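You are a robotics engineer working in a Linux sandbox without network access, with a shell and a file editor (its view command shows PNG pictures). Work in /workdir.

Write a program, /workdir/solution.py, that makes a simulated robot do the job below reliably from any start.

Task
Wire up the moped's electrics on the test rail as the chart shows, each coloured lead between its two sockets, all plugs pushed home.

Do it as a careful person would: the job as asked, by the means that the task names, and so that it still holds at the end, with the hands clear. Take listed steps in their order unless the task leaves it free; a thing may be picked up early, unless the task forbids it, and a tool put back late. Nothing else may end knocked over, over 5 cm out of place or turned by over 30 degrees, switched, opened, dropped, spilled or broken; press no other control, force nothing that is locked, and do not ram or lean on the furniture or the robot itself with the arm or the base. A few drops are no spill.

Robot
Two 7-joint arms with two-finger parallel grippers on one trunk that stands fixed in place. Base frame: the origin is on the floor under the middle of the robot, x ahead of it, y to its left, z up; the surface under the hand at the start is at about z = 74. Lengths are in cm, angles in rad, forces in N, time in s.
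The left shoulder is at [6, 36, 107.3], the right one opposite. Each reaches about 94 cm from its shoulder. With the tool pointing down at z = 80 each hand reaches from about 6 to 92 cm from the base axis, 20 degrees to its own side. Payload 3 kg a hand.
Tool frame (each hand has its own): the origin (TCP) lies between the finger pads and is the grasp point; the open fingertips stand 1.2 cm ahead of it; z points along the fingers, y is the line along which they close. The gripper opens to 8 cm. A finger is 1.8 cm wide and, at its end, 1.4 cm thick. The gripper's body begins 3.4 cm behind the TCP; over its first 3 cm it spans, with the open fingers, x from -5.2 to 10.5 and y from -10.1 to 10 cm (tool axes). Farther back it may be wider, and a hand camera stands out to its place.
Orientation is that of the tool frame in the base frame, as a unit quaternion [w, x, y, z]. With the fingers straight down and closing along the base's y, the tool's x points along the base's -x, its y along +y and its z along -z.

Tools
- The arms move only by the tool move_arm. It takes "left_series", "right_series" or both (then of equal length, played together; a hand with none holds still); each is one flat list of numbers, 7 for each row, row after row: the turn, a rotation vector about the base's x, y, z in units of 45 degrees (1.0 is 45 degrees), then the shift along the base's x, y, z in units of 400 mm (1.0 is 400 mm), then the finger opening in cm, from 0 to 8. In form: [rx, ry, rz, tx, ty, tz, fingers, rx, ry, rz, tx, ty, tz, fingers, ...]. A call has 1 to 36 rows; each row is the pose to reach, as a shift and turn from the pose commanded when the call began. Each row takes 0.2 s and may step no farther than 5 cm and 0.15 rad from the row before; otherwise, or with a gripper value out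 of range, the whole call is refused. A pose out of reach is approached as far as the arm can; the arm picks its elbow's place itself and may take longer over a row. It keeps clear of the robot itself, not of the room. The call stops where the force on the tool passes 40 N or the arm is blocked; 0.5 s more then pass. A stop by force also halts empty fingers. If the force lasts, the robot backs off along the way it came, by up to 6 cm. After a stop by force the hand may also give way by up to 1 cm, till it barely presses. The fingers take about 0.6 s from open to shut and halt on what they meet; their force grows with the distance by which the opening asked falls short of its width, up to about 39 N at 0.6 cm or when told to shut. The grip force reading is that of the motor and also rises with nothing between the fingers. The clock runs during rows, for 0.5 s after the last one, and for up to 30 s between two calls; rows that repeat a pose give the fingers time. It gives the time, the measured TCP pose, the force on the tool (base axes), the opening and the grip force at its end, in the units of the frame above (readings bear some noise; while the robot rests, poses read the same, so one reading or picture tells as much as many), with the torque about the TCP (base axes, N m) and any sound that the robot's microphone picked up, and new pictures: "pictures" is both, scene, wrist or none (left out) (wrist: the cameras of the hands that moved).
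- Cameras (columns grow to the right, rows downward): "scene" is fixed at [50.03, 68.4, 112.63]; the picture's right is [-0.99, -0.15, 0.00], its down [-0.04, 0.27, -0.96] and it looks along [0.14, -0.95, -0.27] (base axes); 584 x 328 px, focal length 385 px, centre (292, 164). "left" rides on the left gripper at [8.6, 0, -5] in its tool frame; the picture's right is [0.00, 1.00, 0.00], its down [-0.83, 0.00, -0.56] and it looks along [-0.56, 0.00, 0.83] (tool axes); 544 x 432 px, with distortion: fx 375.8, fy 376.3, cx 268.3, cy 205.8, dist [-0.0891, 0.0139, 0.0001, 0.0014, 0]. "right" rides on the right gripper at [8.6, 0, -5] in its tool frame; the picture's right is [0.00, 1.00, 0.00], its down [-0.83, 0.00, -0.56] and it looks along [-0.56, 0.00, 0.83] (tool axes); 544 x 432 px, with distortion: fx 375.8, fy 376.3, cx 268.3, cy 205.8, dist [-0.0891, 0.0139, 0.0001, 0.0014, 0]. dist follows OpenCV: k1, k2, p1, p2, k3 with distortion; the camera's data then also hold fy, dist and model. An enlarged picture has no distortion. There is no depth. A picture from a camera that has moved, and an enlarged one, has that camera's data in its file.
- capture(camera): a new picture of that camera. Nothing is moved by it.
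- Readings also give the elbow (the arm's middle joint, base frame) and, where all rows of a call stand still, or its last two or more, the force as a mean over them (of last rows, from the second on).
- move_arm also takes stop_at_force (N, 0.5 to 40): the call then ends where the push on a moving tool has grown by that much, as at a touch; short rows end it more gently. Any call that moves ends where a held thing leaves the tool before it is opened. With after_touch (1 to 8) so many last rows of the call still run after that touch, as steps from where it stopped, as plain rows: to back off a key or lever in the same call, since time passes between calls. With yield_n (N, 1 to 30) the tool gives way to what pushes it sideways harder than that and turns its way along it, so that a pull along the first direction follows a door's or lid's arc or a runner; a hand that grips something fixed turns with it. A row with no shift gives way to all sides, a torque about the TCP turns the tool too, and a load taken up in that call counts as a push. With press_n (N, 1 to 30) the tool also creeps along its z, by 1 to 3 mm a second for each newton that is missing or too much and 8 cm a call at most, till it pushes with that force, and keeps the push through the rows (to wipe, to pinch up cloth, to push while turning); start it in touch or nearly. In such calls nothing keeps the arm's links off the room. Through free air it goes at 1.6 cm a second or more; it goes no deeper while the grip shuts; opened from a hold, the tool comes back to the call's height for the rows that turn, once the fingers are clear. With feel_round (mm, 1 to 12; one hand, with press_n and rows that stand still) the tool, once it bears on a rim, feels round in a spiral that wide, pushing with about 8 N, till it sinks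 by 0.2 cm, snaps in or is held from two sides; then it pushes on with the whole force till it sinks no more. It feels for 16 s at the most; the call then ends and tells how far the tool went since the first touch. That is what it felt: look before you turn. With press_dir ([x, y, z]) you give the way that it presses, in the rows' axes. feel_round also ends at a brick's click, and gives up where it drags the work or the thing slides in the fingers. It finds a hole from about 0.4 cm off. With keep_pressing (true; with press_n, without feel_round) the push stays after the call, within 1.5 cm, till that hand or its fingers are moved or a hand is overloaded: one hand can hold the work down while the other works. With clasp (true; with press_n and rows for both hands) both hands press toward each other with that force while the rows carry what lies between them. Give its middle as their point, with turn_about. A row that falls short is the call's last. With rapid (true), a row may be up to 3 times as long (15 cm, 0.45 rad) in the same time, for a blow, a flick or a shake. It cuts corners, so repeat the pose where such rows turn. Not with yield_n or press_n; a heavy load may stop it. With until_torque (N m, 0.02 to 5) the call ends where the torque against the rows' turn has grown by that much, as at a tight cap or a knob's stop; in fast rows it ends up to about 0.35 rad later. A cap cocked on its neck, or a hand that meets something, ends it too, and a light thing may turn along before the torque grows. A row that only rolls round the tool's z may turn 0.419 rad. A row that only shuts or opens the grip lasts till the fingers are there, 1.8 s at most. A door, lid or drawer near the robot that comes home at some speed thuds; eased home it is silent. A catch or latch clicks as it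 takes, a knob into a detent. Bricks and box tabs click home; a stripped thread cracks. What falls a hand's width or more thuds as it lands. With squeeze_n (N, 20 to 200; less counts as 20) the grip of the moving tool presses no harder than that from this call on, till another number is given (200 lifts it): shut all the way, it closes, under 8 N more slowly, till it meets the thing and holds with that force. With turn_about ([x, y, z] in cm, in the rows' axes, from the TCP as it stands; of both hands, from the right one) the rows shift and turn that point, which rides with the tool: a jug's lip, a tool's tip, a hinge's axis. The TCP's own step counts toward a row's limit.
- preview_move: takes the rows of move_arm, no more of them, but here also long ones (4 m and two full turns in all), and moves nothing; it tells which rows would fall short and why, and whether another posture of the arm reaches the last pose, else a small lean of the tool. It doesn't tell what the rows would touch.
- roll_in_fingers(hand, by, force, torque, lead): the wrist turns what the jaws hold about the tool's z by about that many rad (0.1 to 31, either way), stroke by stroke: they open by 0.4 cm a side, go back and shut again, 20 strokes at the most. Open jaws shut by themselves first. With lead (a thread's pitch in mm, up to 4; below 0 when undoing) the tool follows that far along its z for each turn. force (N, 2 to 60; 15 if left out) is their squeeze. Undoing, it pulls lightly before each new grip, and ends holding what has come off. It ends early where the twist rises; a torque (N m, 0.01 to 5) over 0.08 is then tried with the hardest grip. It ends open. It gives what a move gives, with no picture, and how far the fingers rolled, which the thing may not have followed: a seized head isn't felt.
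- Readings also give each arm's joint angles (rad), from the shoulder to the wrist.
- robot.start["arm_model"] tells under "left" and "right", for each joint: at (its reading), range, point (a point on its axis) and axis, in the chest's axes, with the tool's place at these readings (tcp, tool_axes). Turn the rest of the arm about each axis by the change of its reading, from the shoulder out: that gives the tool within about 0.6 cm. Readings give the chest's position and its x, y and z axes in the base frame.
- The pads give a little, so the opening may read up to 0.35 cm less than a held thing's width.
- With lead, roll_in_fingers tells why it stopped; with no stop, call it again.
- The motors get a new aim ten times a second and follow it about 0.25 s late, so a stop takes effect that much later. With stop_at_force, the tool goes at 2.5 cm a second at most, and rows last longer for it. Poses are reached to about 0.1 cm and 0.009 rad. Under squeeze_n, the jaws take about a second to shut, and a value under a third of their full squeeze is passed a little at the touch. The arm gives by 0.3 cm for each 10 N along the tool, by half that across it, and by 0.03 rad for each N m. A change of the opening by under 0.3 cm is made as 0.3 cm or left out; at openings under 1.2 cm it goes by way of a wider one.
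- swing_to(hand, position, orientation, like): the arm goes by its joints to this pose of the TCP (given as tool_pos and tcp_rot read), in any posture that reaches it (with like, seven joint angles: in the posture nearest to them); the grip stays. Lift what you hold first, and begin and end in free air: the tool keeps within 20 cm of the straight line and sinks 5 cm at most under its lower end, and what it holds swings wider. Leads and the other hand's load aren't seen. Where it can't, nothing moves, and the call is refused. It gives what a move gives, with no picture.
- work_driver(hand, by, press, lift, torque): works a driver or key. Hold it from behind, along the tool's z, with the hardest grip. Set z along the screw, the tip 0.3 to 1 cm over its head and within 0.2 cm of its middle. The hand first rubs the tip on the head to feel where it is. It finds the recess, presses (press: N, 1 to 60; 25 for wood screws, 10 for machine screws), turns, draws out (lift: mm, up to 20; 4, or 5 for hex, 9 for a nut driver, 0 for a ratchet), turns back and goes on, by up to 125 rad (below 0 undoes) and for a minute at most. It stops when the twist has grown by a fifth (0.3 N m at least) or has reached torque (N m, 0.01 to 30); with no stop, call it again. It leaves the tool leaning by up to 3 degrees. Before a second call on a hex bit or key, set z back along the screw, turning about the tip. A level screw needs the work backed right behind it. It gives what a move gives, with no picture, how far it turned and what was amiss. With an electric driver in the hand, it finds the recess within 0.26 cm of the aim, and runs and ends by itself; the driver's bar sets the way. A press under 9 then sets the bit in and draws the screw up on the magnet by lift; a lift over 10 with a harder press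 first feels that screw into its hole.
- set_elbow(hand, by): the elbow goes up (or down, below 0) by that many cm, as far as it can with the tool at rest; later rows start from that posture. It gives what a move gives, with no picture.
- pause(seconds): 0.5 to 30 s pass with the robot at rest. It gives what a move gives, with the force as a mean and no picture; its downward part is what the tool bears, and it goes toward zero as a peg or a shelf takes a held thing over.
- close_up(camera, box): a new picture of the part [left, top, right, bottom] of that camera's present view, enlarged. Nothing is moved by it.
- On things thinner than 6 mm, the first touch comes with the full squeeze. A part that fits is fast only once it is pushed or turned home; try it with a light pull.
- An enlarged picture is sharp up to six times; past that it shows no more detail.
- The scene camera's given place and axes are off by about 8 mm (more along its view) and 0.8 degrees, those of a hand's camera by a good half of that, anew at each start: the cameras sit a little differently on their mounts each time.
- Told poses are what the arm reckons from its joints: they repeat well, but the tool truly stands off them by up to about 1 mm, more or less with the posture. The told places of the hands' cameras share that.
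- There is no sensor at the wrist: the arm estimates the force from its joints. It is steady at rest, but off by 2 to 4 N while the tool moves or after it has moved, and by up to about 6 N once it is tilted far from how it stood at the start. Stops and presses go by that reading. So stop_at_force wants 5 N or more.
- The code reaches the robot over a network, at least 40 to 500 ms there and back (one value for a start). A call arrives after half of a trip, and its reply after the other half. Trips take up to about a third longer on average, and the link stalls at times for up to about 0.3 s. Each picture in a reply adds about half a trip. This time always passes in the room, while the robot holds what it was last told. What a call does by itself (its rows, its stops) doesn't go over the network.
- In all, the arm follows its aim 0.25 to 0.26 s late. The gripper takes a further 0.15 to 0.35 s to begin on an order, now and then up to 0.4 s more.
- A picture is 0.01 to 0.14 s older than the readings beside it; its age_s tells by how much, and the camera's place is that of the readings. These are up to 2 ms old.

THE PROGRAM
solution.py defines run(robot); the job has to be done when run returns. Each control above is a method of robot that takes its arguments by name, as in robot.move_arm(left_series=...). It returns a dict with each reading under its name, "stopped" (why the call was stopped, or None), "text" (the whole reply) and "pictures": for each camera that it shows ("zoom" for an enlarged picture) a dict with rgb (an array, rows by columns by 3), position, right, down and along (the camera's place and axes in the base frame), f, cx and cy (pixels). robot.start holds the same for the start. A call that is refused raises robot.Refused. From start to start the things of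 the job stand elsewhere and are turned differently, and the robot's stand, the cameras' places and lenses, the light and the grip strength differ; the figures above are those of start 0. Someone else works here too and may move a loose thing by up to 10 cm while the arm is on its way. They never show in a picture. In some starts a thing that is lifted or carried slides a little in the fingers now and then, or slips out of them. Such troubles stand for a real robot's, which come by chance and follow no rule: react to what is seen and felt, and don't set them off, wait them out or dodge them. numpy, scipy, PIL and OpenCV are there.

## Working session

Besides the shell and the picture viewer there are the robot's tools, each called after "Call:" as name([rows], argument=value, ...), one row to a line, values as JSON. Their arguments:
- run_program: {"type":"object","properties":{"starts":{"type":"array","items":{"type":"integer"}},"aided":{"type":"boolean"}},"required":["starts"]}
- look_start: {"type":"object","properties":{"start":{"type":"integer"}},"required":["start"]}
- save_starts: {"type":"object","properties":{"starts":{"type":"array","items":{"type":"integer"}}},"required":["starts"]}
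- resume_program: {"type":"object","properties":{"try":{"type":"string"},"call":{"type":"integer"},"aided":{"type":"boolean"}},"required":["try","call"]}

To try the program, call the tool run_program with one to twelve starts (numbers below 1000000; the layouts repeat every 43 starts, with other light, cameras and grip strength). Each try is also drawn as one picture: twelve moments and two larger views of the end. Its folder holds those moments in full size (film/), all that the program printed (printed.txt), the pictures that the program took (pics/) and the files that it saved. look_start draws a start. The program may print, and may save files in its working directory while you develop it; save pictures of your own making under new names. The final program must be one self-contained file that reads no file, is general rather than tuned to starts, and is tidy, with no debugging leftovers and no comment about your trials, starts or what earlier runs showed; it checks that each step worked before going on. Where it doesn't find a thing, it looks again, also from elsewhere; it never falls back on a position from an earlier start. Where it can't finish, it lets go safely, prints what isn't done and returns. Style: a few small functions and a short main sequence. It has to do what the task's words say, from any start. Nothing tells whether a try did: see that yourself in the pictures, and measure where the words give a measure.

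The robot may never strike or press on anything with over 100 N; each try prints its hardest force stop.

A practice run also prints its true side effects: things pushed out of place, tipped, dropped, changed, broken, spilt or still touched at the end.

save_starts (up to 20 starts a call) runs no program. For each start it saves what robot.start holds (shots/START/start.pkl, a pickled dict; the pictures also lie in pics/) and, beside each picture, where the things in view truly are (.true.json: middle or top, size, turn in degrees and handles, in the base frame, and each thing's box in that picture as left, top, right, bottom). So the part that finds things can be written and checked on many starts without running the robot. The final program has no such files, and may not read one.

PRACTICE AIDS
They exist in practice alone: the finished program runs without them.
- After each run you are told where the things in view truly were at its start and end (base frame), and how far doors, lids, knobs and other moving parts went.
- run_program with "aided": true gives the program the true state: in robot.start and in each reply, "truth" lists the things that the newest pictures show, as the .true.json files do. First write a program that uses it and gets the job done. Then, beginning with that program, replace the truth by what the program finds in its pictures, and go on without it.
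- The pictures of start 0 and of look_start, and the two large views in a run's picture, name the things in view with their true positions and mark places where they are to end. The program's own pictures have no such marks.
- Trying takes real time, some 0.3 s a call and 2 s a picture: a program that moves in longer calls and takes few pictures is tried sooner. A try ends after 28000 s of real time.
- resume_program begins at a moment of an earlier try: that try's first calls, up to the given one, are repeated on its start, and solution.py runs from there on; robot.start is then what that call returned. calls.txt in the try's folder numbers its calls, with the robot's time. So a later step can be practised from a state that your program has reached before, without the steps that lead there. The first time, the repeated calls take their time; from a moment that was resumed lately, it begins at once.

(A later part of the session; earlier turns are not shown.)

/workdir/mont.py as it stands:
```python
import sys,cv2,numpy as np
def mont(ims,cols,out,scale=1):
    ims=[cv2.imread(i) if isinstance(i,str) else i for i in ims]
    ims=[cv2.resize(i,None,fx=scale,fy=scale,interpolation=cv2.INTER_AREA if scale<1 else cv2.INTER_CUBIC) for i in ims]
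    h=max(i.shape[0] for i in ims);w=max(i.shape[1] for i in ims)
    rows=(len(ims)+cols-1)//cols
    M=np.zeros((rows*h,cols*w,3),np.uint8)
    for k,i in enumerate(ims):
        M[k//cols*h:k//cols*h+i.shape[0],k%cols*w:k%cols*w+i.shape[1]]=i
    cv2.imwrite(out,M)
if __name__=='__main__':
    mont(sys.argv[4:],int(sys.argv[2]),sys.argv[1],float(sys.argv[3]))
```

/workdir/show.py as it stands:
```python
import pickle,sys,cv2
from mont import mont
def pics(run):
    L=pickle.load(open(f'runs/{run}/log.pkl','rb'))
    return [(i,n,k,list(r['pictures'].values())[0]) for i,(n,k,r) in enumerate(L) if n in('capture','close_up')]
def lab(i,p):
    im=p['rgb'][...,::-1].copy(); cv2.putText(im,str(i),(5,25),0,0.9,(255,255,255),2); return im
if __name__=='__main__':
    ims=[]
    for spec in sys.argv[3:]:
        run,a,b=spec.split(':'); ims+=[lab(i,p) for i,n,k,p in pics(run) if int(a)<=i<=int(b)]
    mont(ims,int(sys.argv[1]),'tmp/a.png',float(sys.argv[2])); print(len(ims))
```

Call:
run_program(starts=[0,11,4], aided=true)

```text
start 0: the program crashed; ended at 321 s after 188 calls; force stops 0; side effects: none; picture: runs/010_start0/film.png
truly, at the start (base frame, cm): blue lead middle [56.9, 13.1, 74.3]; blue plug middle [67.7, 15.2, 74.6], turned -92.0 degrees; blue plug middle [67.6, 10.4, 74.6], turned -92.0 degrees; yellow lead middle [54.3, -22.6, 74.3]; yellow plug middle [65.1, -20.4, 74.6], turned -91.0 degrees; yellow plug middle [65.0, -25.2, 74.6], turned -91.0 degrees; green lead middle [55.8, 6.0, 74.3]; green plug middle [66.8, 5.3, 74.6], turned -106.0 degrees; green plug middle [65.5, 0.7, 74.6], turned -106.0 degrees; white lead middle [57.7, -36.1, 74.3]; white plug middle [66.2, -29.1, 74.6], turned -63.0 degrees; white plug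 middle [68.4, -33.4, 74.6], turned -63.0 degrees; red lead middle [54.5, -7.1, 74.3]; red plug middle [65.5, -6.9, 74.6], turned -101.0 degrees; red plug middle [64.5, -11.6, 74.6], turned -101.0 degrees; wiring chart middle [93.2, -5.7, 95.8], turned -94.0 degrees
truly, at the end (base frame, cm): blue lead middle [62.9, 10.7, 76.1]; blue plug middle [73.4, 13.4, 78.0], turned -90.0 degrees; blue plug middle [73.4, 8.2, 78.0], turned -90.0 degrees; yellow lead middle [62.6, -7.3, 75.5]; yellow plug middle [73.4, 3.0, 78.0], turned -90.0 degrees; yellow plug middle [68.5, -21.2, 74.8], turned -125.0 degrees; green lead middle [55.8, 6.0, 74.3]; green plug middle [66.8, 5.3, 74.7], turned -106.0 degrees; green plug middle [65.5, 0.7, 74.6], turned -106.0 degrees; white lead middle [63.2, -22.1, 75.7]; white plug middle [73.4, -17.8, 78.0], turned -90.0 degrees; white plug middle [73.5, -28.2, 78.0], turned -90.0 degrees; red lead middle [54.5, -7.1, 74.3]; red plug middle [65.5, -6.9, 74.6], turned -101.0 degrees; red plug middle [64.5, -11.6, 74.6], turned -101.0 degrees; wiring chart middle [93.2, -5.7, 95.8], turned -94.0 degrees
Traceback (most recent call last):
  File "solution.py", line 447, in run
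    P=overview([L,R]); note('seen',{c:[(p.centre[:2].round(1).tolist(),round(np.degrees(p.yaw))) for p in v] for c,v in P.items()})
  File "solution.py", line 432, in overview
    turn=hand_turn(0,np.radians(-8)); a.travel(a.rail.place(11,14*a.sign,TABLE_Z)-turn.apply(CAMERA_AT+39*CAMERA_ALONG),turn,opening=2.6)
                                      ~~~~~~~~^^^^^^^^^^^^^^^^^^^^^^^^^^^^^^^^^^^^^^^^^^^^^^^^^^^^^^^^^^^^^^^^^^^^^^^^^^^^^^^^^^^^^^^^^^^
  File "solution.py", line 139, in travel
    raise Trouble(f"the {self.side} hand did not get to its place ({self.stopped})")
<run_path>.Trouble: the left hand did not get to its place (None)

start 11: the program ran to its end; ended at 501 s after 303 calls; force stops 1, the hardest at 40 N; side effects: none; picture: runs/010_start11/film.png
truly, at the start (base frame, cm): blue lead middle [59.1, 31.0, 74.3]; blue plug middle [70.1, 32.0, 74.6], turned -97.0 degrees; blue plug middle [69.5, 27.2, 74.6], turned -97.0 degrees; yellow lead middle [56.7, 3.3, 74.3]; yellow plug middle [67.5, 5.5, 74.6], turned -91.0 degrees; yellow plug middle [67.4, 0.7, 74.6], turned -91.0 degrees; green lead middle [58.9, 20.6, 74.3]; green plug middle [70.6, 20.9, 74.6], turned -92.0 degrees; green plug middle [68.4, 17.4, 74.6], turned -94.0 degrees; white lead middle [53.9, -5.2, 74.3]; white plug middle [64.9, -6.0, 74.6], turned -107.0 degrees; white plug middle [63.5, -10.5, 74.6], turned -107.0 degrees; red lead middle [64.6, 12.2, 74.3]; red plug middle [75.3, 12.7, 74.6], turned -98.0 degrees; red plug middle [75.1, 7.9, 74.6], turned -101.0 degrees
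truly, at the end (base frame, cm): blue lead middle [67.9, 31.1, 76.1]; blue plug middle [78.4, 33.4, 78.0], turned -90.0 degrees; blue plug middle [78.4, 28.2, 78.0], turned -90.0 degrees; yellow lead middle [70.4, 17.1, 76.9]; yellow plug middle [78.4, 23.0, 78.0], turned -90.0 degrees; yellow plug middle [78.4, 12.6, 78.0], turned -89.0 degrees; green lead middle [70.0, 13.8, 76.3]; green plug middle [78.4, 19.0, 74.7], turned 159.0 degrees; green plug middle [78.4, 7.4, 78.0], turned -90.0 degrees; white lead middle [68.1, -3.1, 75.9]; white plug middle [78.4, 2.2, 78.0], turned -90.0 degrees; white plug middle [78.4, -8.2, 78.0], turned -90.0 degrees; red lead middle [68.7, -3.6, 75.6]; red plug middle [76.2, 10.1, 74.7], turned -41.0 degrees; red plug middle [78.4, -13.4, 78.0], turned -90.0 degrees; wiring chart middle [98.2, 9.7, 95.8], turned -92.0 degrees

start 4: the program crashed; ended at 229 s after 151 calls; force stops 2, the hardest at 56 N; side effects: lm white lead is still touched; picture: runs/010_start4/film.png
truly, at the start (base frame, cm): blue lead middle [56.2, 23.2, 74.3]; blue plug middle [66.5, 27.4, 74.6], turned -81.0 degrees; blue plug middle [67.3, 22.6, 74.6], turned -81.0 degrees; yellow lead middle [60.0, -7.4, 74.3]; yellow plug middle [71.0, -6.8, 74.6], turned -99.0 degrees; yellow plug middle [70.2, -11.5, 74.6], turned -99.0 degrees; green lead middle [49.8, 5.0, 74.4]; green plug middle [60.8, 4.8, 74.7], turned -104.0 degrees; green plug middle [59.8, 0.1, 74.6], turned -104.0 degrees; white lead middle [53.3, -19.9, 74.3]; white plug middle [64.3, -21.0, 74.6], turned -108.0 degrees; white plug middle [62.8, -25.5, 74.6], turned -108.0 degrees; red lead middle [59.7, 4.7, 74.3]; red plug middle [70.5, 6.9, 74.6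], turned -91.0 degrees; red plug middle [70.4, 2.1, 74.6], turned -91.0 degrees
truly, at the end (base frame, cm): blue lead middle [62.9, 20.6, 76.1]; blue plug middle [73.4, 23.4, 78.0], turned -90.0 degrees; blue plug middle [73.4, 18.2, 78.0], turned -90.0 degrees; yellow lead middle [60.0, -7.3, 74.3]; yellow plug middle [71.1, -6.6, 74.7], turned -100.0 degrees; yellow plug middle [70.2, -11.5, 74.7], turned -99.0 degrees; green lead middle [49.8, 5.0, 74.4]; white lead middle [69.6, -10.6, 85.6]; white plug middle [73.4, -7.8, 78.1], turned -91.0 degrees; white plug middle [73.4, -18.1, 78.1], turned -91.0 degrees; red lead middle [59.7, 4.7, 74.3]; red plug middle [70.4, 2.1, 74.6], turned -91.0 degrees; wiring chart middle [93.2, 0.5, 95.8], turned -96.0 degrees
Traceback (most recent call last):
  File "solution.py", line 447, in run
    P=overview([L,R]); note('seen',{c:[(p.centre[:2].round(1).tolist(),round(np.degrees(p.yaw))) for p in v] for c,v in P.items()})
  File "solution.py", line 431, in overview
    a.travel([*a.aim[:2],max(a.aim[2],95)])
    ~~~~~~~~^^^^^^^^^^^^^^^^^^^^^^^^^^^^^^^
  File "solution.py", line 139, in travel
    raise Trouble(f"the {self.side} hand did not get to its place ({self.stopped})")
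<run_path>.Trouble: the left hand did not get to its place (stopped in row 4 (left hand): the force on the tool passed its limit at 48 N (the readings are from after the stop); the commanded pose is now the measured one)
```

```bash
cd /workdir; for s in 0 11 4; do echo == $s; grep -vE "^seen|^down.*None|^eased" runs/010_start$s/notes.txt | sed -e 's/chest axes.*\]\]//' -e 's/0\.\([0-9][0-9]\)[0-9]\{6,\}/0.\1/' | cut -c1-130 | paste -sd' ' | sed -e 's/ \(blue\|white\|yellow\|red\|green\) /\n\1 /g' | tr -s ' '; done; grep eased runs/010_start11/notes.txt | head -3
cat > ov.py <<'E'
import sys,cv2,numpy as np
from show import *
ims=[]
for run in sys.argv[3:]:
    P=[(i,k['camera'],p) for i,n,k,p in pics(run) if n=='capture' and abs(p['along'][2]+0.9)<0.03 and p['position'][2]>105]
    for (i,c,p),(j,d,q) in zip(P[:-1],P[1:]):
        if c=='left' and d=='right' and j==i+1: ims.append(np.hstack([lab(j,q)[:340,20:420],lab(i,p)[:340,130:530]]))
mont(ims,int(sys.argv[1]),'tmp/a.png',float(sys.argv[2]))
E
python3 ov.py 3 0.75 010_start11 010_start0
```

```text
== 0
blue 1 left near [-0.02 0.02 -0. ] 0.91 yaw [-1.2 -1.2] width 1.16 in [-0.53 -0.06 0.01] [-0.2 -1.4 -0.4] True pressed [-0.07 -0.05 0. ] [-25.4 4.9 4.5] None heard: snap 78.7
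blue 0 left near [-0.06 -0. -0. ] 0.91 yaw [15.96 15.96] width 1.19 in [-0.48 -0.06 -0.01] [ 0.3 -1.6 -0.7] True pressed [-0.05 -0.05 -0.02] [-28.9 4.3 5.5] None heard: snap 121.1
white 6 right near [-0.01 -0.02 -0. ] 0.78 yaw [26.41 26.41] width 1.16 in [-0.38 -0.02 -0.03] [-3.1 -2.3 -1.3] True pressed [ 0.13 -0.03 0.02] [-27.1 -5.9 5.5] None heard: snap 165.3
white 8 right near [ 0.01 -0.1 -0. ] 0.76 yaw [-32.12 -29.83] width 1.19 in [-1.27 -0.01 0. ] [-0.8 -1.5 0.9] True TROUBLE miss
white 8 right near [ 0.1 -0.07 -0. ] 0.81 yaw [-15.66 -14.55] width 1.16 in [-0.42 -0.02 0.04] [-0.3 -2. -0.8] True pressed [-0.06 -0.03 0.04] [-27.1 -3.7 7.3] None heard: snap 257.2
yellow 2 right near [-0.08 -0.09 -0. ] 0.91 yaw [-0.94 -0.94] width 1.12 in [-0.97 -0.04 0.03] [-3.3 -3.1 -1.1] True pressed [0.14 0.01 0.03] [-26.5 -11.2 5.7] None heard: snap 311.1
== 11
blue 0 left near [ 0.04 0.02 -0. ] 0.92 yaw [-7.22 -7.22] width 1.17 in [-0.49 0.06 -0.06] [-0.2 -0.3 -2.4] True pressed [ 0.02 0.06 -0.02] [-30.5 1.7 3.8] None heard: snap 75.9
blue 1 left near [0.01 0.01 0. ] 0.93 yaw [-30.3 -30.3] width 1.18 in [-0.45 0.08 -0.09] [-1. -2.2 0.1] True pressed [ 0.08 0.06 -0.07] [-26.8 1.6 3.6] None heard: snap 115.6
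white 6 right near [ 0.06 0.03 -0. ] 0.73 yaw [-16.61 -16.61] width 1.17 in [-0.38 0.04 -0.02] [-0.3 -0.6 1. ] True pressed [ 0.05 0.06 -0.01] [-26.1 -10.6 7. ] None heard: snap 156.7
white 8 right near [ 0.07 -0.1 -0. ] 0.73 yaw [-65.79 -65.79] width 1.18 in [-0.42 0.06 -0.02] [0.7 0.2 2.3] True pressed [0.06 0.02 0.01] [-27.7 -6.3 8.2] None heard: snap 199.7
yellow 2 left near [-0.1 0.06 -0. ] 0.92 yaw [-0.8 -0.8] width 1.17 in [-0.29 0.08 -0.03] [-2. -1.9 0.1] True pressed [ 0.12 0.06 -0.03] [-28.3 1.6 5.4] None heard: snap 243.8
yellow 4 left near [ 0.05 -0. 0. ] 0.90 yaw [-53.7 -53.7] width 1.18 in [-0.37 0.07 -0.08] [-12.8 1.4 1.5] False pressed [ 0.17 0.07 -0.08] [-28.9 5.1 5.6] None heard: snap 294.0
red 9 right near [-0.07 0.06 0. ] 0.93 yaw [-20.3 -16.44] width 1.17 in [-0.42 0.02 -0.04] [0.6 0.5 3.3] True pressed [ 0.15 0.01 -0.03] [-29.2 -4.8 9.4] None heard: snap 341.4
red 7 left near [-0.05 -0.14 -0. ] 0.96 yaw [49.97 13.92] down [-0.24 -0.26 2.48] stopped in row 3 (left hand): the force on the tool changed by as much as was asked; the commanded pose n width 0.0 in [-0.01 -0.04 -0.05] [-1.2 -0.3 -2.5] False pressed [ 0.51 -0.17 -0.16] [-29.2 5.2 2.2] None stops so far: 1, the hardest at 40 N 386.5
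green 5 left near [ 0.06 0.03 -0. ] 0.90 yaw [-8.8 -8.8] width 1.15 in [-0.3 0.08 -0.05] [ 0.7 -1.3 -1.9] True pressed [ 0.07 0.06 -0.05] [-26. 6.8 3.2] None stops so far: 1, the hardest at 40 N 433.0
green 3 left near [-0.01 -0.19 0. ] 0.94 yaw [18.25 12.49] width 1.18 in [-0.68 0.73 -0.23] [-8.2 11.2 1.4] True pressed [ 0.49 0.99 -0.32] [-26.9 16.3 3.8] None stops so far: 1, the hardest at 40 N 479.9
== 4
blue 1 left near [-0.07 0.06 -0. ] 0.94 yaw [9.84 9.84] width 1.18 in [-0.38 -0. -0.08] [ 0.8 -0.5 0.4] True pressed [ 0.32 -0. -0.01] [-26.1 4.7 7.9] None heard: snap 73.5
blue 0 left near [-0.05 0.09 -0. ] 0.93 yaw [27.93 27.93] width 1.18 in [-0.43 0.02 -0.02] [-1.5 -0.7 0. ] True pressed [ 0.07 -0.02 -0.05] [-25.8 2.6 5.5] None heard: snap 111.8
white 6 right near [ 0. -0.01 -0. ] 0.77 yaw [-17.87 -17.87] width 1.18 in [-0.85 -0.09 0. ] [ 3.6 -1.5 3.3] True pressed [ 0.29 -0.14 0.03] [-25.9 -8.4 8.8] None heard: snap 149.0
white 8 right near [ 0.09 -0.06 -0. ] 0.76 yaw [-58.8 -58.8] width 1.18 in [-1.15 -0.08 0. ] [ 0.4 -0.3 2.1] True pressed [-0.01 -0.12 -0.04] [-26.2 -6.6 9.6] None heard: snap 190.7
yellow 2 left near [-0.08 0.12 0. ] 0.92 yaw [-10.35 -10.35] width 1.18 TROUBLE the left hand did not get to its place (None)
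eased [ 0.02  0.06 -0.03] [-9.7  1.1 -1.3]
eased [ 0.07  0.06 -0.08] [-6.3  0.  -1.3]
eased [ 0.04  0.05 -0.02] [-5.9 -4.4  2.9]
```

View /workdir/tmp/a.png

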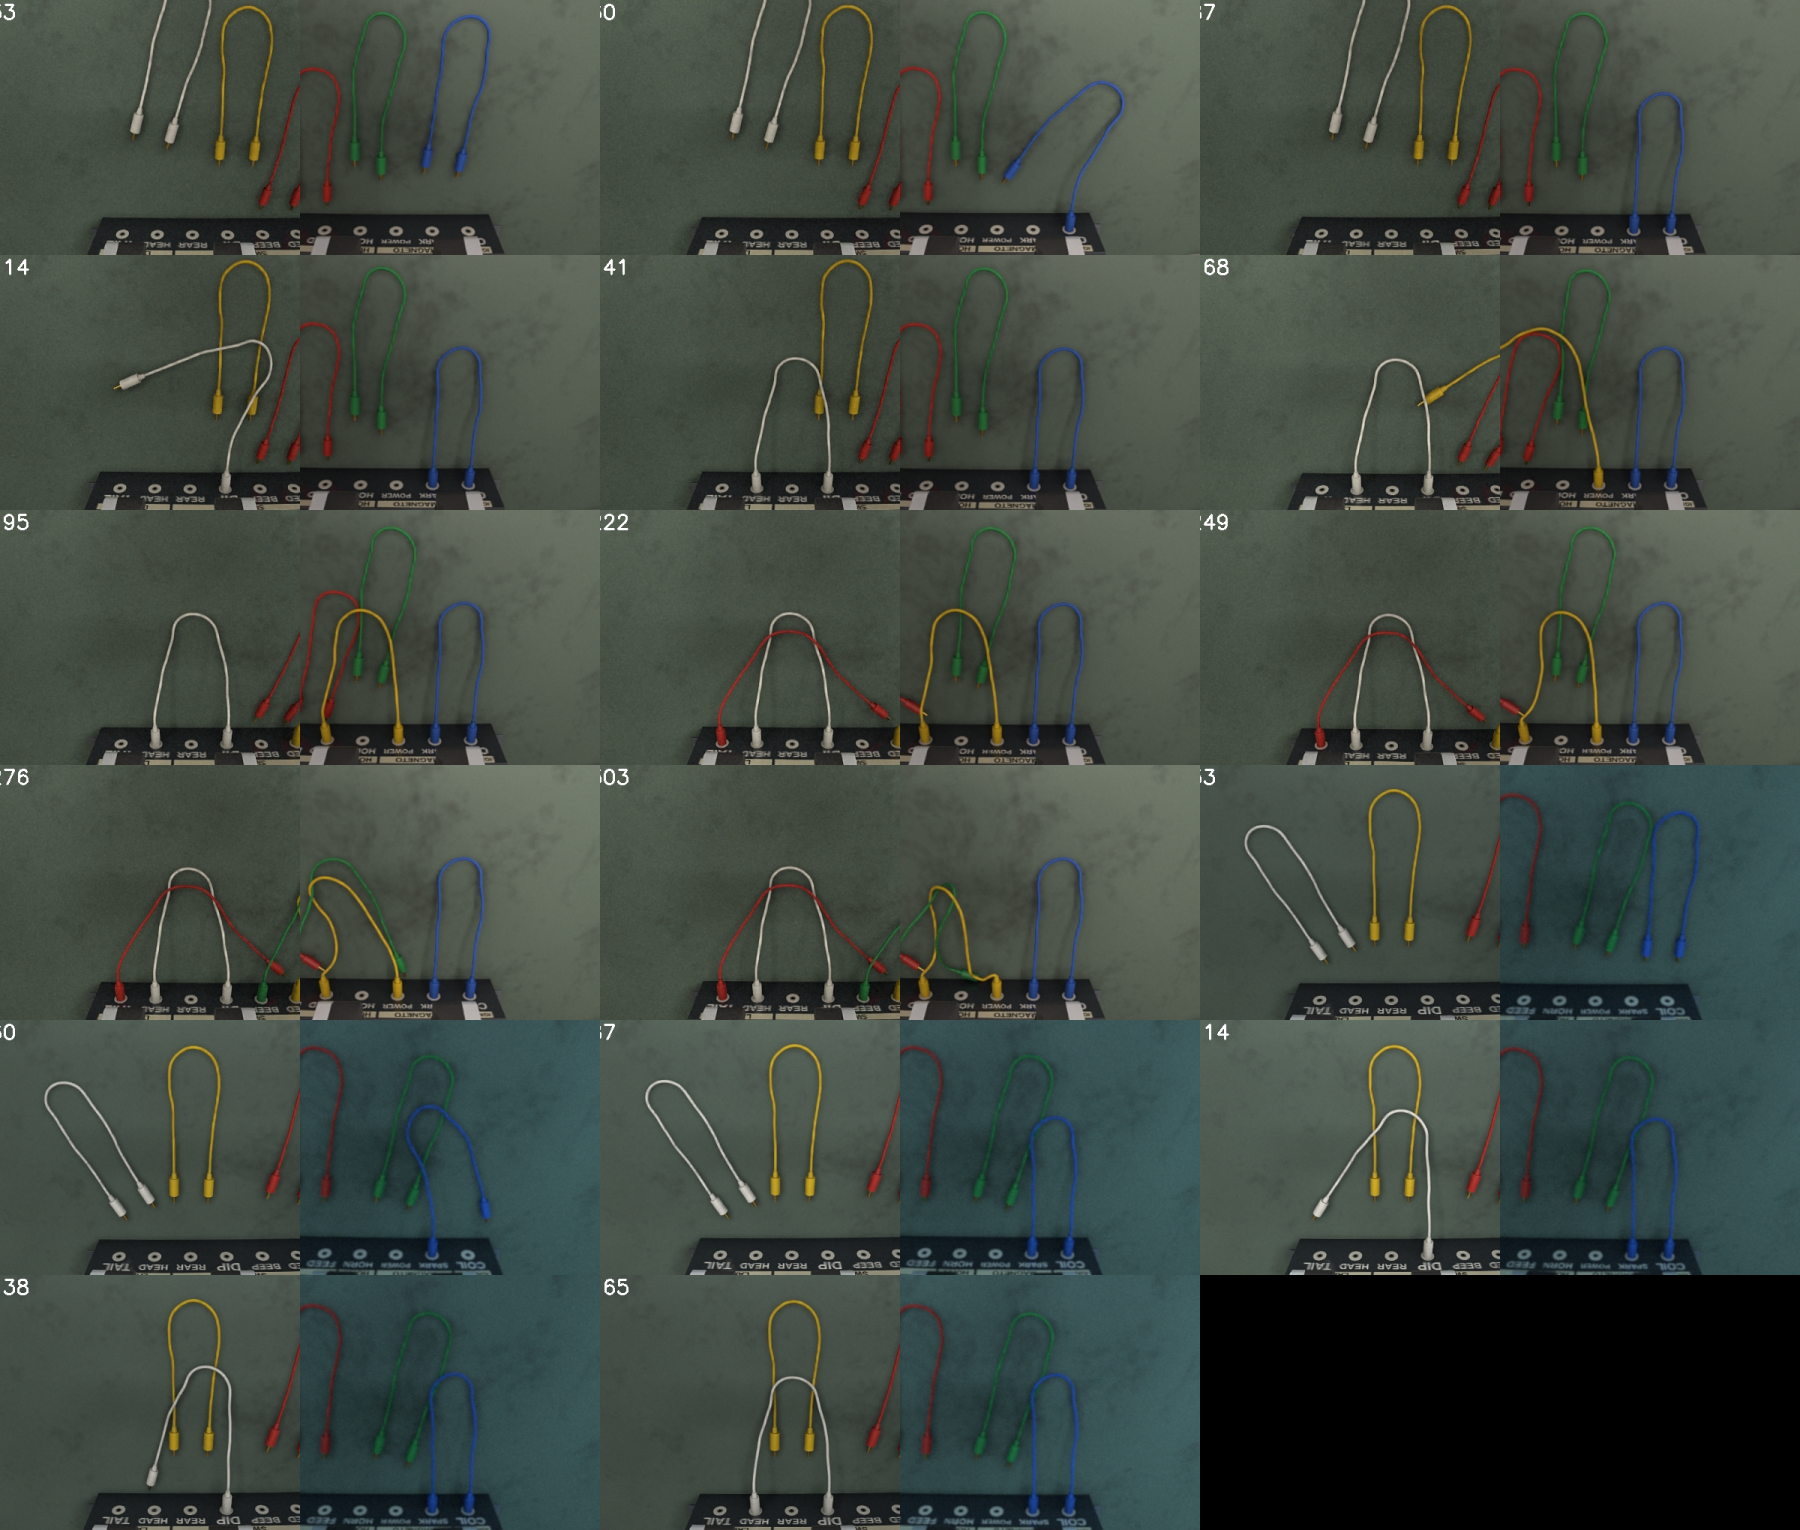

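```bash
cd /workdir && ls && ls runs && cat src/00_head.py src/10_view.py src/20_arm.py src/30_rail.py src/35_survey.py
```

```text
dev_log.py
geo.py
lib_explore.py
mont.py
ov.py
pics
runs
shots
show.py
solution.py
src
start0
t1.py
t2.py
t3.py
t4.py
t5.py
t6.py
t7.py
tmp
truth.py
v1.py
002_start1
005_start0
006_start0
007_start0
008_start0
008_start11
008_start16
008_start26
008_start41
008_start5
009_start0
009_start11
010_start0
010_start11
010_start4
"""Wires the moped's test rail: five leads, ten plugs, each pushed home into the socket that the chart gives it."""
import cv2
import numpy as np
from scipy.optimize import least_squares
from scipy.spatial.transform import Rotation

# The sockets from left to right, and the chart.
SOCKETS = ["COIL", "SPARK", "POWER", "HORN", "FEED", "BEEP", "DIP", "REAR", "HEAD", "TAIL"]
CHART = {"blue": ("SPARK", "COIL"), "yellow": ("POWER", "FEED"), "green": ("BEEP", "HORN"),
         "white": ("DIP", "HEAD"), "red": ("REAR", "TAIL")}

# Tints against the bench top: log(red / green), log(blue / green). White is told by its brightness.
TINTS = {"blue": (-0.38, 0.77), "green": (-0.71, -0.45), "red": (1.29, 0.03), "yellow": (0.31, -1.33)}

# Sizes in cm.
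TABLE_Z = 74.0
SOCKET_Z, SOCKET_PITCH, RING_RADIUS = TABLE_Z + 4.0, 5.2, 0.95
BODY_RADIUS, BODY_HALF, PIN_LENGTH, SLEEVE_LENGTH = 0.65, 1.3, 1.3, 0.8
LYING_Z = TABLE_Z + BODY_RADIUS
SAFE_Z = TABLE_Z + 12
CAMERA_AT, CAMERA_ALONG = np.array([8.6, 0, -5]), np.array([-0.56, 0, 0.83])  # tool frame
TILT = np.radians(22)  # keeps the gripper off the rail, and its camera off the bench
GRIP_Z, GRIP_BACK = TABLE_Z + 1.44, 0.5  # the TCP at a pick: its height, and how far behind the body's middle
FINGER_ROW = 315  # the fingers may show below this row of a hand's picture
UP = np.array([0.0, 0.0, 1.0])


class Trouble(Exception):
    """A step did not work out."""


def heading(yaw):
    return np.array([np.cos(yaw), np.sin(yaw), 0.0])


def hand_turn(yaw, tilt):
    """Fingers down, then tipped toward the heading yaw by tilt; the camera is behind them."""
    return Rotation.from_euler("z", yaw) * Rotation.from_euler("y", np.pi - tilt)


def wrap(angle):
    return (angle + np.pi) % (2 * np.pi) - np.pi


# ---------------------------------------------------------------- cameras and arms

class View:
    """A picture with its camera; mount is the camera's shift and turn from its told place."""

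    def __init__(self, picture, mount=np.zeros(6)):
        self.picture, self.rgb = picture, picture["rgb"]
        axes = np.array([picture["right"], picture["down"], picture["along"]], float).T
        self.eye = np.array(picture["position"], float) + axes @ mount[:3]
        self.axes = axes @ Rotation.from_rotvec(mount[3:]).as_matrix()
        self.focal = np.array([picture["f"], picture.get("fy", picture["f"])])
        self.centre = np.array([picture["cx"], picture["cy"]]) - 0.5
        self.dist = np.array(picture.get("dist", np.zeros(5)), float)

    def depth(self, points):
        return (np.asarray(points) - self.eye) @ self.axes[:, 2]

    def pixels(self, points):
        local = (np.asarray(points) - self.eye) @ self.axes
        flat = np.clip(local[..., :2] / np.maximum(local[..., 2:], 0.1), -1.3, 1.3)
        x, y = flat[..., 0], flat[..., 1]
        r2, (k1, k2, p1, p2, k3) = x * x + y * y, self.dist
        gain = 1 + r2 * (k1 + r2 * (k2 + r2 * k3))
        bent = np.stack([x * gain + 2 * p1 * x * y + p2 * (r2 + 2 * x * x),
                         y * gain + 2 * p2 * x * y + p1 * (r2 + 2 * y * y)], -1)
        return bent * self.focal + self.centre

    def shows(self, points, margin=0):
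        pixels = self.pixels(points)
        return np.all((pixels >= margin) & (pixels <= np.array(self.rgb.shape[1::-1]) - 1 - margin), -1)

    def on_plane(self, pixels, z):
        """The points at height z that are seen at these pixels."""
        matrix = np.array([[self.focal[0], 0, self.centre[0]], [0, self.focal[1], self.centre[1]], [0, 0, 1]])
        flat = cv2.undistortPoints(np.array(pixels, float).reshape(-1, 1, 2), matrix, self.dist).reshape(-1, 2)
        rays = np.c_[flat, np.ones(len(flat))] @ self.axes.T
        return self.eye + rays * ((z - self.eye[2]) / np.minimum(rays[:, 2:], -1e-3))


class Arm:
    """One arm with its camera. aim and aim_turn are the pose that it was last told."""

    def __init__(self, robot, side):
        self.robot, self.side, self.sign = robot, side, 1 if side == "left" else -1
        self.mount, self.rail, self.opening = np.zeros(6), None, 8.0
        self.read(robot.start)
        self.aim, self.aim_turn = self.position, self.turn

    def read(self, reply):
        w, x, y, z = reply[self.side + "_tcp_rot"]
        self.position, self.turn = np.array(reply[self.side + "_tool_pos"]), Rotation.from_quat([x, y, z, w])
        self.force, self.width = np.array(reply[self.side + "_force"]), reply[self.side + "_grip_width"]
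        self.stopped = reply["stopped"]

    def series(self, poses, step=None):
        """The rows of move_arm through these poses (position, turn); without step, one long row for each."""
        rows, here, facing = [], self.aim, self.aim_turn
        for position, turn in poses:
            twist = (turn * facing.inv()).as_rotvec()
            count = int(max(np.linalg.norm(position - here) / step, np.linalg.norm(twist) / 0.14)) + 1 if step else 1
            for part in np.arange(1, count + 1) / count:
                turned = Rotation.from_rotvec(twist * part) * facing * self.aim_turn.inv()
                shift = here + (position - here) * part - self.aim
                rows += [*(turned.as_rotvec() / (np.pi / 4)), *(shift / 40), self.opening]
            here, facing = position, turn
        return [float(value) for value in rows]

    def reaches(self, *poses):
        reply = self.robot.preview_move(**{self.side + "_series": self.series(poses)})
        return "fall short" not in reply["text"]

    def move(self, position=None, turn=None, opening=None, step=4.0, **options):
        """Goes straight to the pose; tells whether it got there without a stop."""
        pose = (self.aim if position is None else np.array(position, float), self.aim_turn if turn is None else turn)
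        self.opening = self.opening if opening is None else opening
        while True:
            rows = self.series([pose], step)
            self.read(self.robot.move_arm(**{self.side + "_series": rows[:7 * 36]}, **options))
            last = np.array(rows[:7 * 36][-7:])
            if self.stopped:
                self.aim, self.aim_turn = self.position, self.turn
                return False
            self.aim = self.aim + 40 * last[3:6]
            self.aim_turn = Rotation.from_rotvec(last[:3] * np.pi / 4) * self.aim_turn
            if len(rows) <= 7 * 36:
                return True

    def travel(self, position, turn=None, opening=None, step=4.0):
        """A move through free air."""
        arrived = self.move(position, turn, opening, step)
        miss, twist = self.position - self.aim, (self.turn * self.aim_turn.inv()).as_rotvec()
        self.aim = self.aim + miss * (0.4 if np.linalg.norm(miss) < 0.2 else 1)
        self.aim_turn = Rotation.from_rotvec(twist * (0.4 if np.linalg.norm(twist) < 0.012 else 1)) * self.aim_turn
        if not arrived or np.linalg.norm(miss) > 1.5:
            raise Trouble(f"the {self.side} hand did not get to its place ({self.stopped})")

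    def look(self, box=None):
        if box is None:
            return View(self.robot.capture(camera=self.side)["pictures"][self.side], self.mount)
        return View(self.robot.close_up(camera=self.side, box=box)["pictures"]["zoom"], self.mount)

    def look_at(self, point, distance, yaw, tilt):
        """Takes a picture with the point in its middle."""
        turn = hand_turn(yaw, tilt)
        self.travel(point - turn.apply(CAMERA_AT + distance * CAMERA_ALONG), turn)
        return self.look()

    def park(self):
        if self.position[2] < SAFE_Z - 1:
            self.travel([*self.aim[:2], SAFE_Z])
        self.travel([46, 46 * self.sign, 108], hand_turn(0, 0))


# ---------------------------------------------------------------- the rail

class Rail:
    """The row of sockets: its middle, and the heading in which plugs go in."""

    def __init__(self, middle, yaw):
        self.middle, self.yaw = np.array(middle, float), yaw
        self.inward, self.leftward = heading(yaw), heading(yaw + np.pi / 2)
        self.sockets = self.middle + np.outer(4.5 - np.arange(10), self.leftward) * SOCKET_PITCH

    def place(self, out, left, z):
        """The point so far out from the face and so far left of the middle, at height z."""
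        return (self.middle - out * self.inward + left * self.leftward) * [1, 1, 0] + z * UP

    def out(self, points):
        return (self.middle - points) @ self.inward

    def left(self, points):
        return (points - self.middle) @ self.leftward


def find_rings(view):
    """The middles (pixels) of the light rings round free sockets."""
    grey = cv2.GaussianBlur(view.rgb.astype(np.float32).mean(2), (0, 0), 0.7)
    grey = cv2.resize(grey, None, fx=2, fy=2, interpolation=cv2.INTER_CUBIC)
    found = []
    for level in np.geomspace(25, 200, 14):
        outlines, family = cv2.findContours((grey > level).astype(np.uint8), cv2.RETR_CCOMP, cv2.CHAIN_APPROX_NONE)
        for outline, (_, _, child, parent) in zip(outlines, family[0] if outlines else []):
            if parent >= 0 or child < 0 or not 40 < len(outline) < 900:
                continue
            centre, size, angle = cv2.fitEllipse(outline)
            c, s = np.cos(np.radians(angle)), np.sin(np.radians(angle))
            to_unit = np.array([[c, -s], [s, c]]) * 2 / np.maximum(size, 1)
            rim = np.linalg.norm((outline[:, 0] - centre) @ to_unit, axis=1)
            holes = [outlines[k][:, 0] for k in np.flatnonzero(family[0][:, 3] == family[0][child, 3])]
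            hole = np.linalg.norm((max(holes, key=len) - centre) @ to_unit, axis=1)
            pixel = (np.array(centre) - 0.5) / 2
            width = max(size) / 4 * view.depth(view.on_plane(pixel, SOCKET_Z)[0]) / view.focal[0]
            if rim.std() < 0.012 + 0.6 / min(size) and hole.max() < 0.62 and hole.std() < 0.09 \
                    and 0.75 < width / RING_RADIUS < 1.4:
                found.append(pixel)
    rings = []
    for pixel in found:
        same = [other for other in found if np.hypot(*(other - pixel)) < 2.5]
        if len(same) > 1 and all(np.hypot(*(ring - pixel)) > 5 for ring in rings):
            rings.append(np.median(same, axis=0))
    return np.array(rings).reshape(-1, 2)


def rail_through(points):
    """The rail whose sockets best match these points, or None unless both end sockets are among them."""
    best, most = None, 6
    for first in points:
        for last in points:
            span = first - last
            if span[1] > 0 and abs(np.linalg.norm(span) / (9 * SOCKET_PITCH) - 1) < 0.05:
                row = first - np.outer(np.arange(10) / 9, span)
                count = np.sum(np.linalg.norm(row[:, None] - points, axis=2).min(1) < 0.7)
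                if count > most:
                    best, most = Rail((first + last) / 2, np.arctan2(-span[0], span[1])), count
    return best


def match_rings(view, rail, within):
    """Pairs (socket number, pixel) for the rings seen within so many cm of a socket."""
    pairs = []
    for pixel in find_rings(view):
        gaps = np.linalg.norm(view.pixels(rail.sockets) - pixel, axis=1) * view.depth(rail.sockets) / view.focal[0]
        if gaps.min() < within:
            pairs.append((int(gaps.argmin()), pixel))
    return pairs


def calibrate(views, rail):
    """Fits the rail and the camera's mount to the rings in views from several sides."""
    seen = [(view, match_rings(view, rail, 1.5)) for view in views]
    seen = [(view, [k for k, _ in pairs], np.array([p for _, p in pairs])) for view, pairs in seen if len(pairs) > 1]
    if len(seen) < 4:
        raise Trouble("too few views of the sockets")

    def misses(x):
        sockets = Rail(x[:3], x[3]).sockets
        rings = [(View(view.picture, x[4:]).pixels(sockets[ks]) - pixels).ravel() / 0.4 for view, ks, pixels in seen]
        return np.concatenate(rings + [[(x[2] - SOCKET_Z) / 0.05], x[4:7] / 0.4, x[7:] / 0.008])

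    x = least_squares(misses, np.r_[rail.middle, rail.yaw, np.zeros(6)], loss="soft_l1", f_scale=2).x
    return Rail(x[:3], x[3]), x[4:]


def find_rail(arm):
    """Looks for the row of sockets, from one place after another."""
    points = np.zeros((0, 3))
    for x, y, z in [(76, 0, 48), (76, 15, 38), (76, -15, 38), (70, 0, 55), (84, 0, 50)]:
        view = arm.look_at(np.array([x, y, SOCKET_Z]), z, 0, np.radians(20))
        for part in [view, arm.look([0, 100, 290, 330]), arm.look([254, 100, 544, 330])]:
            rings = find_rings(part)
            points = np.r_[points, part.on_plane(rings, SOCKET_Z)] if len(rings) else points
            rail = rail_through(points)
            if rail is not None:
                return rail
    raise Trouble("the rail's sockets were not found")


def survey(arm, rail):
    """Views this arm's half of the rail from several sides, and calibrates its camera on it."""
    stations = [(0, 30, 0, 20), (4, 24, -35, 20), (8, 27, 0, -5), (14, 24, 35, 20), (14, 20, 0, 25)]
    views = [arm.look_at(rail.place(0, left * arm.sign, SOCKET_Z), distance,
                         rail.yaw + np.radians(yaw) * arm.sign, np.radians(tilt))
             for left, distance, yaw, tilt in stations]
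    arm.rail, arm.mount = calibrate(views, rail)
```

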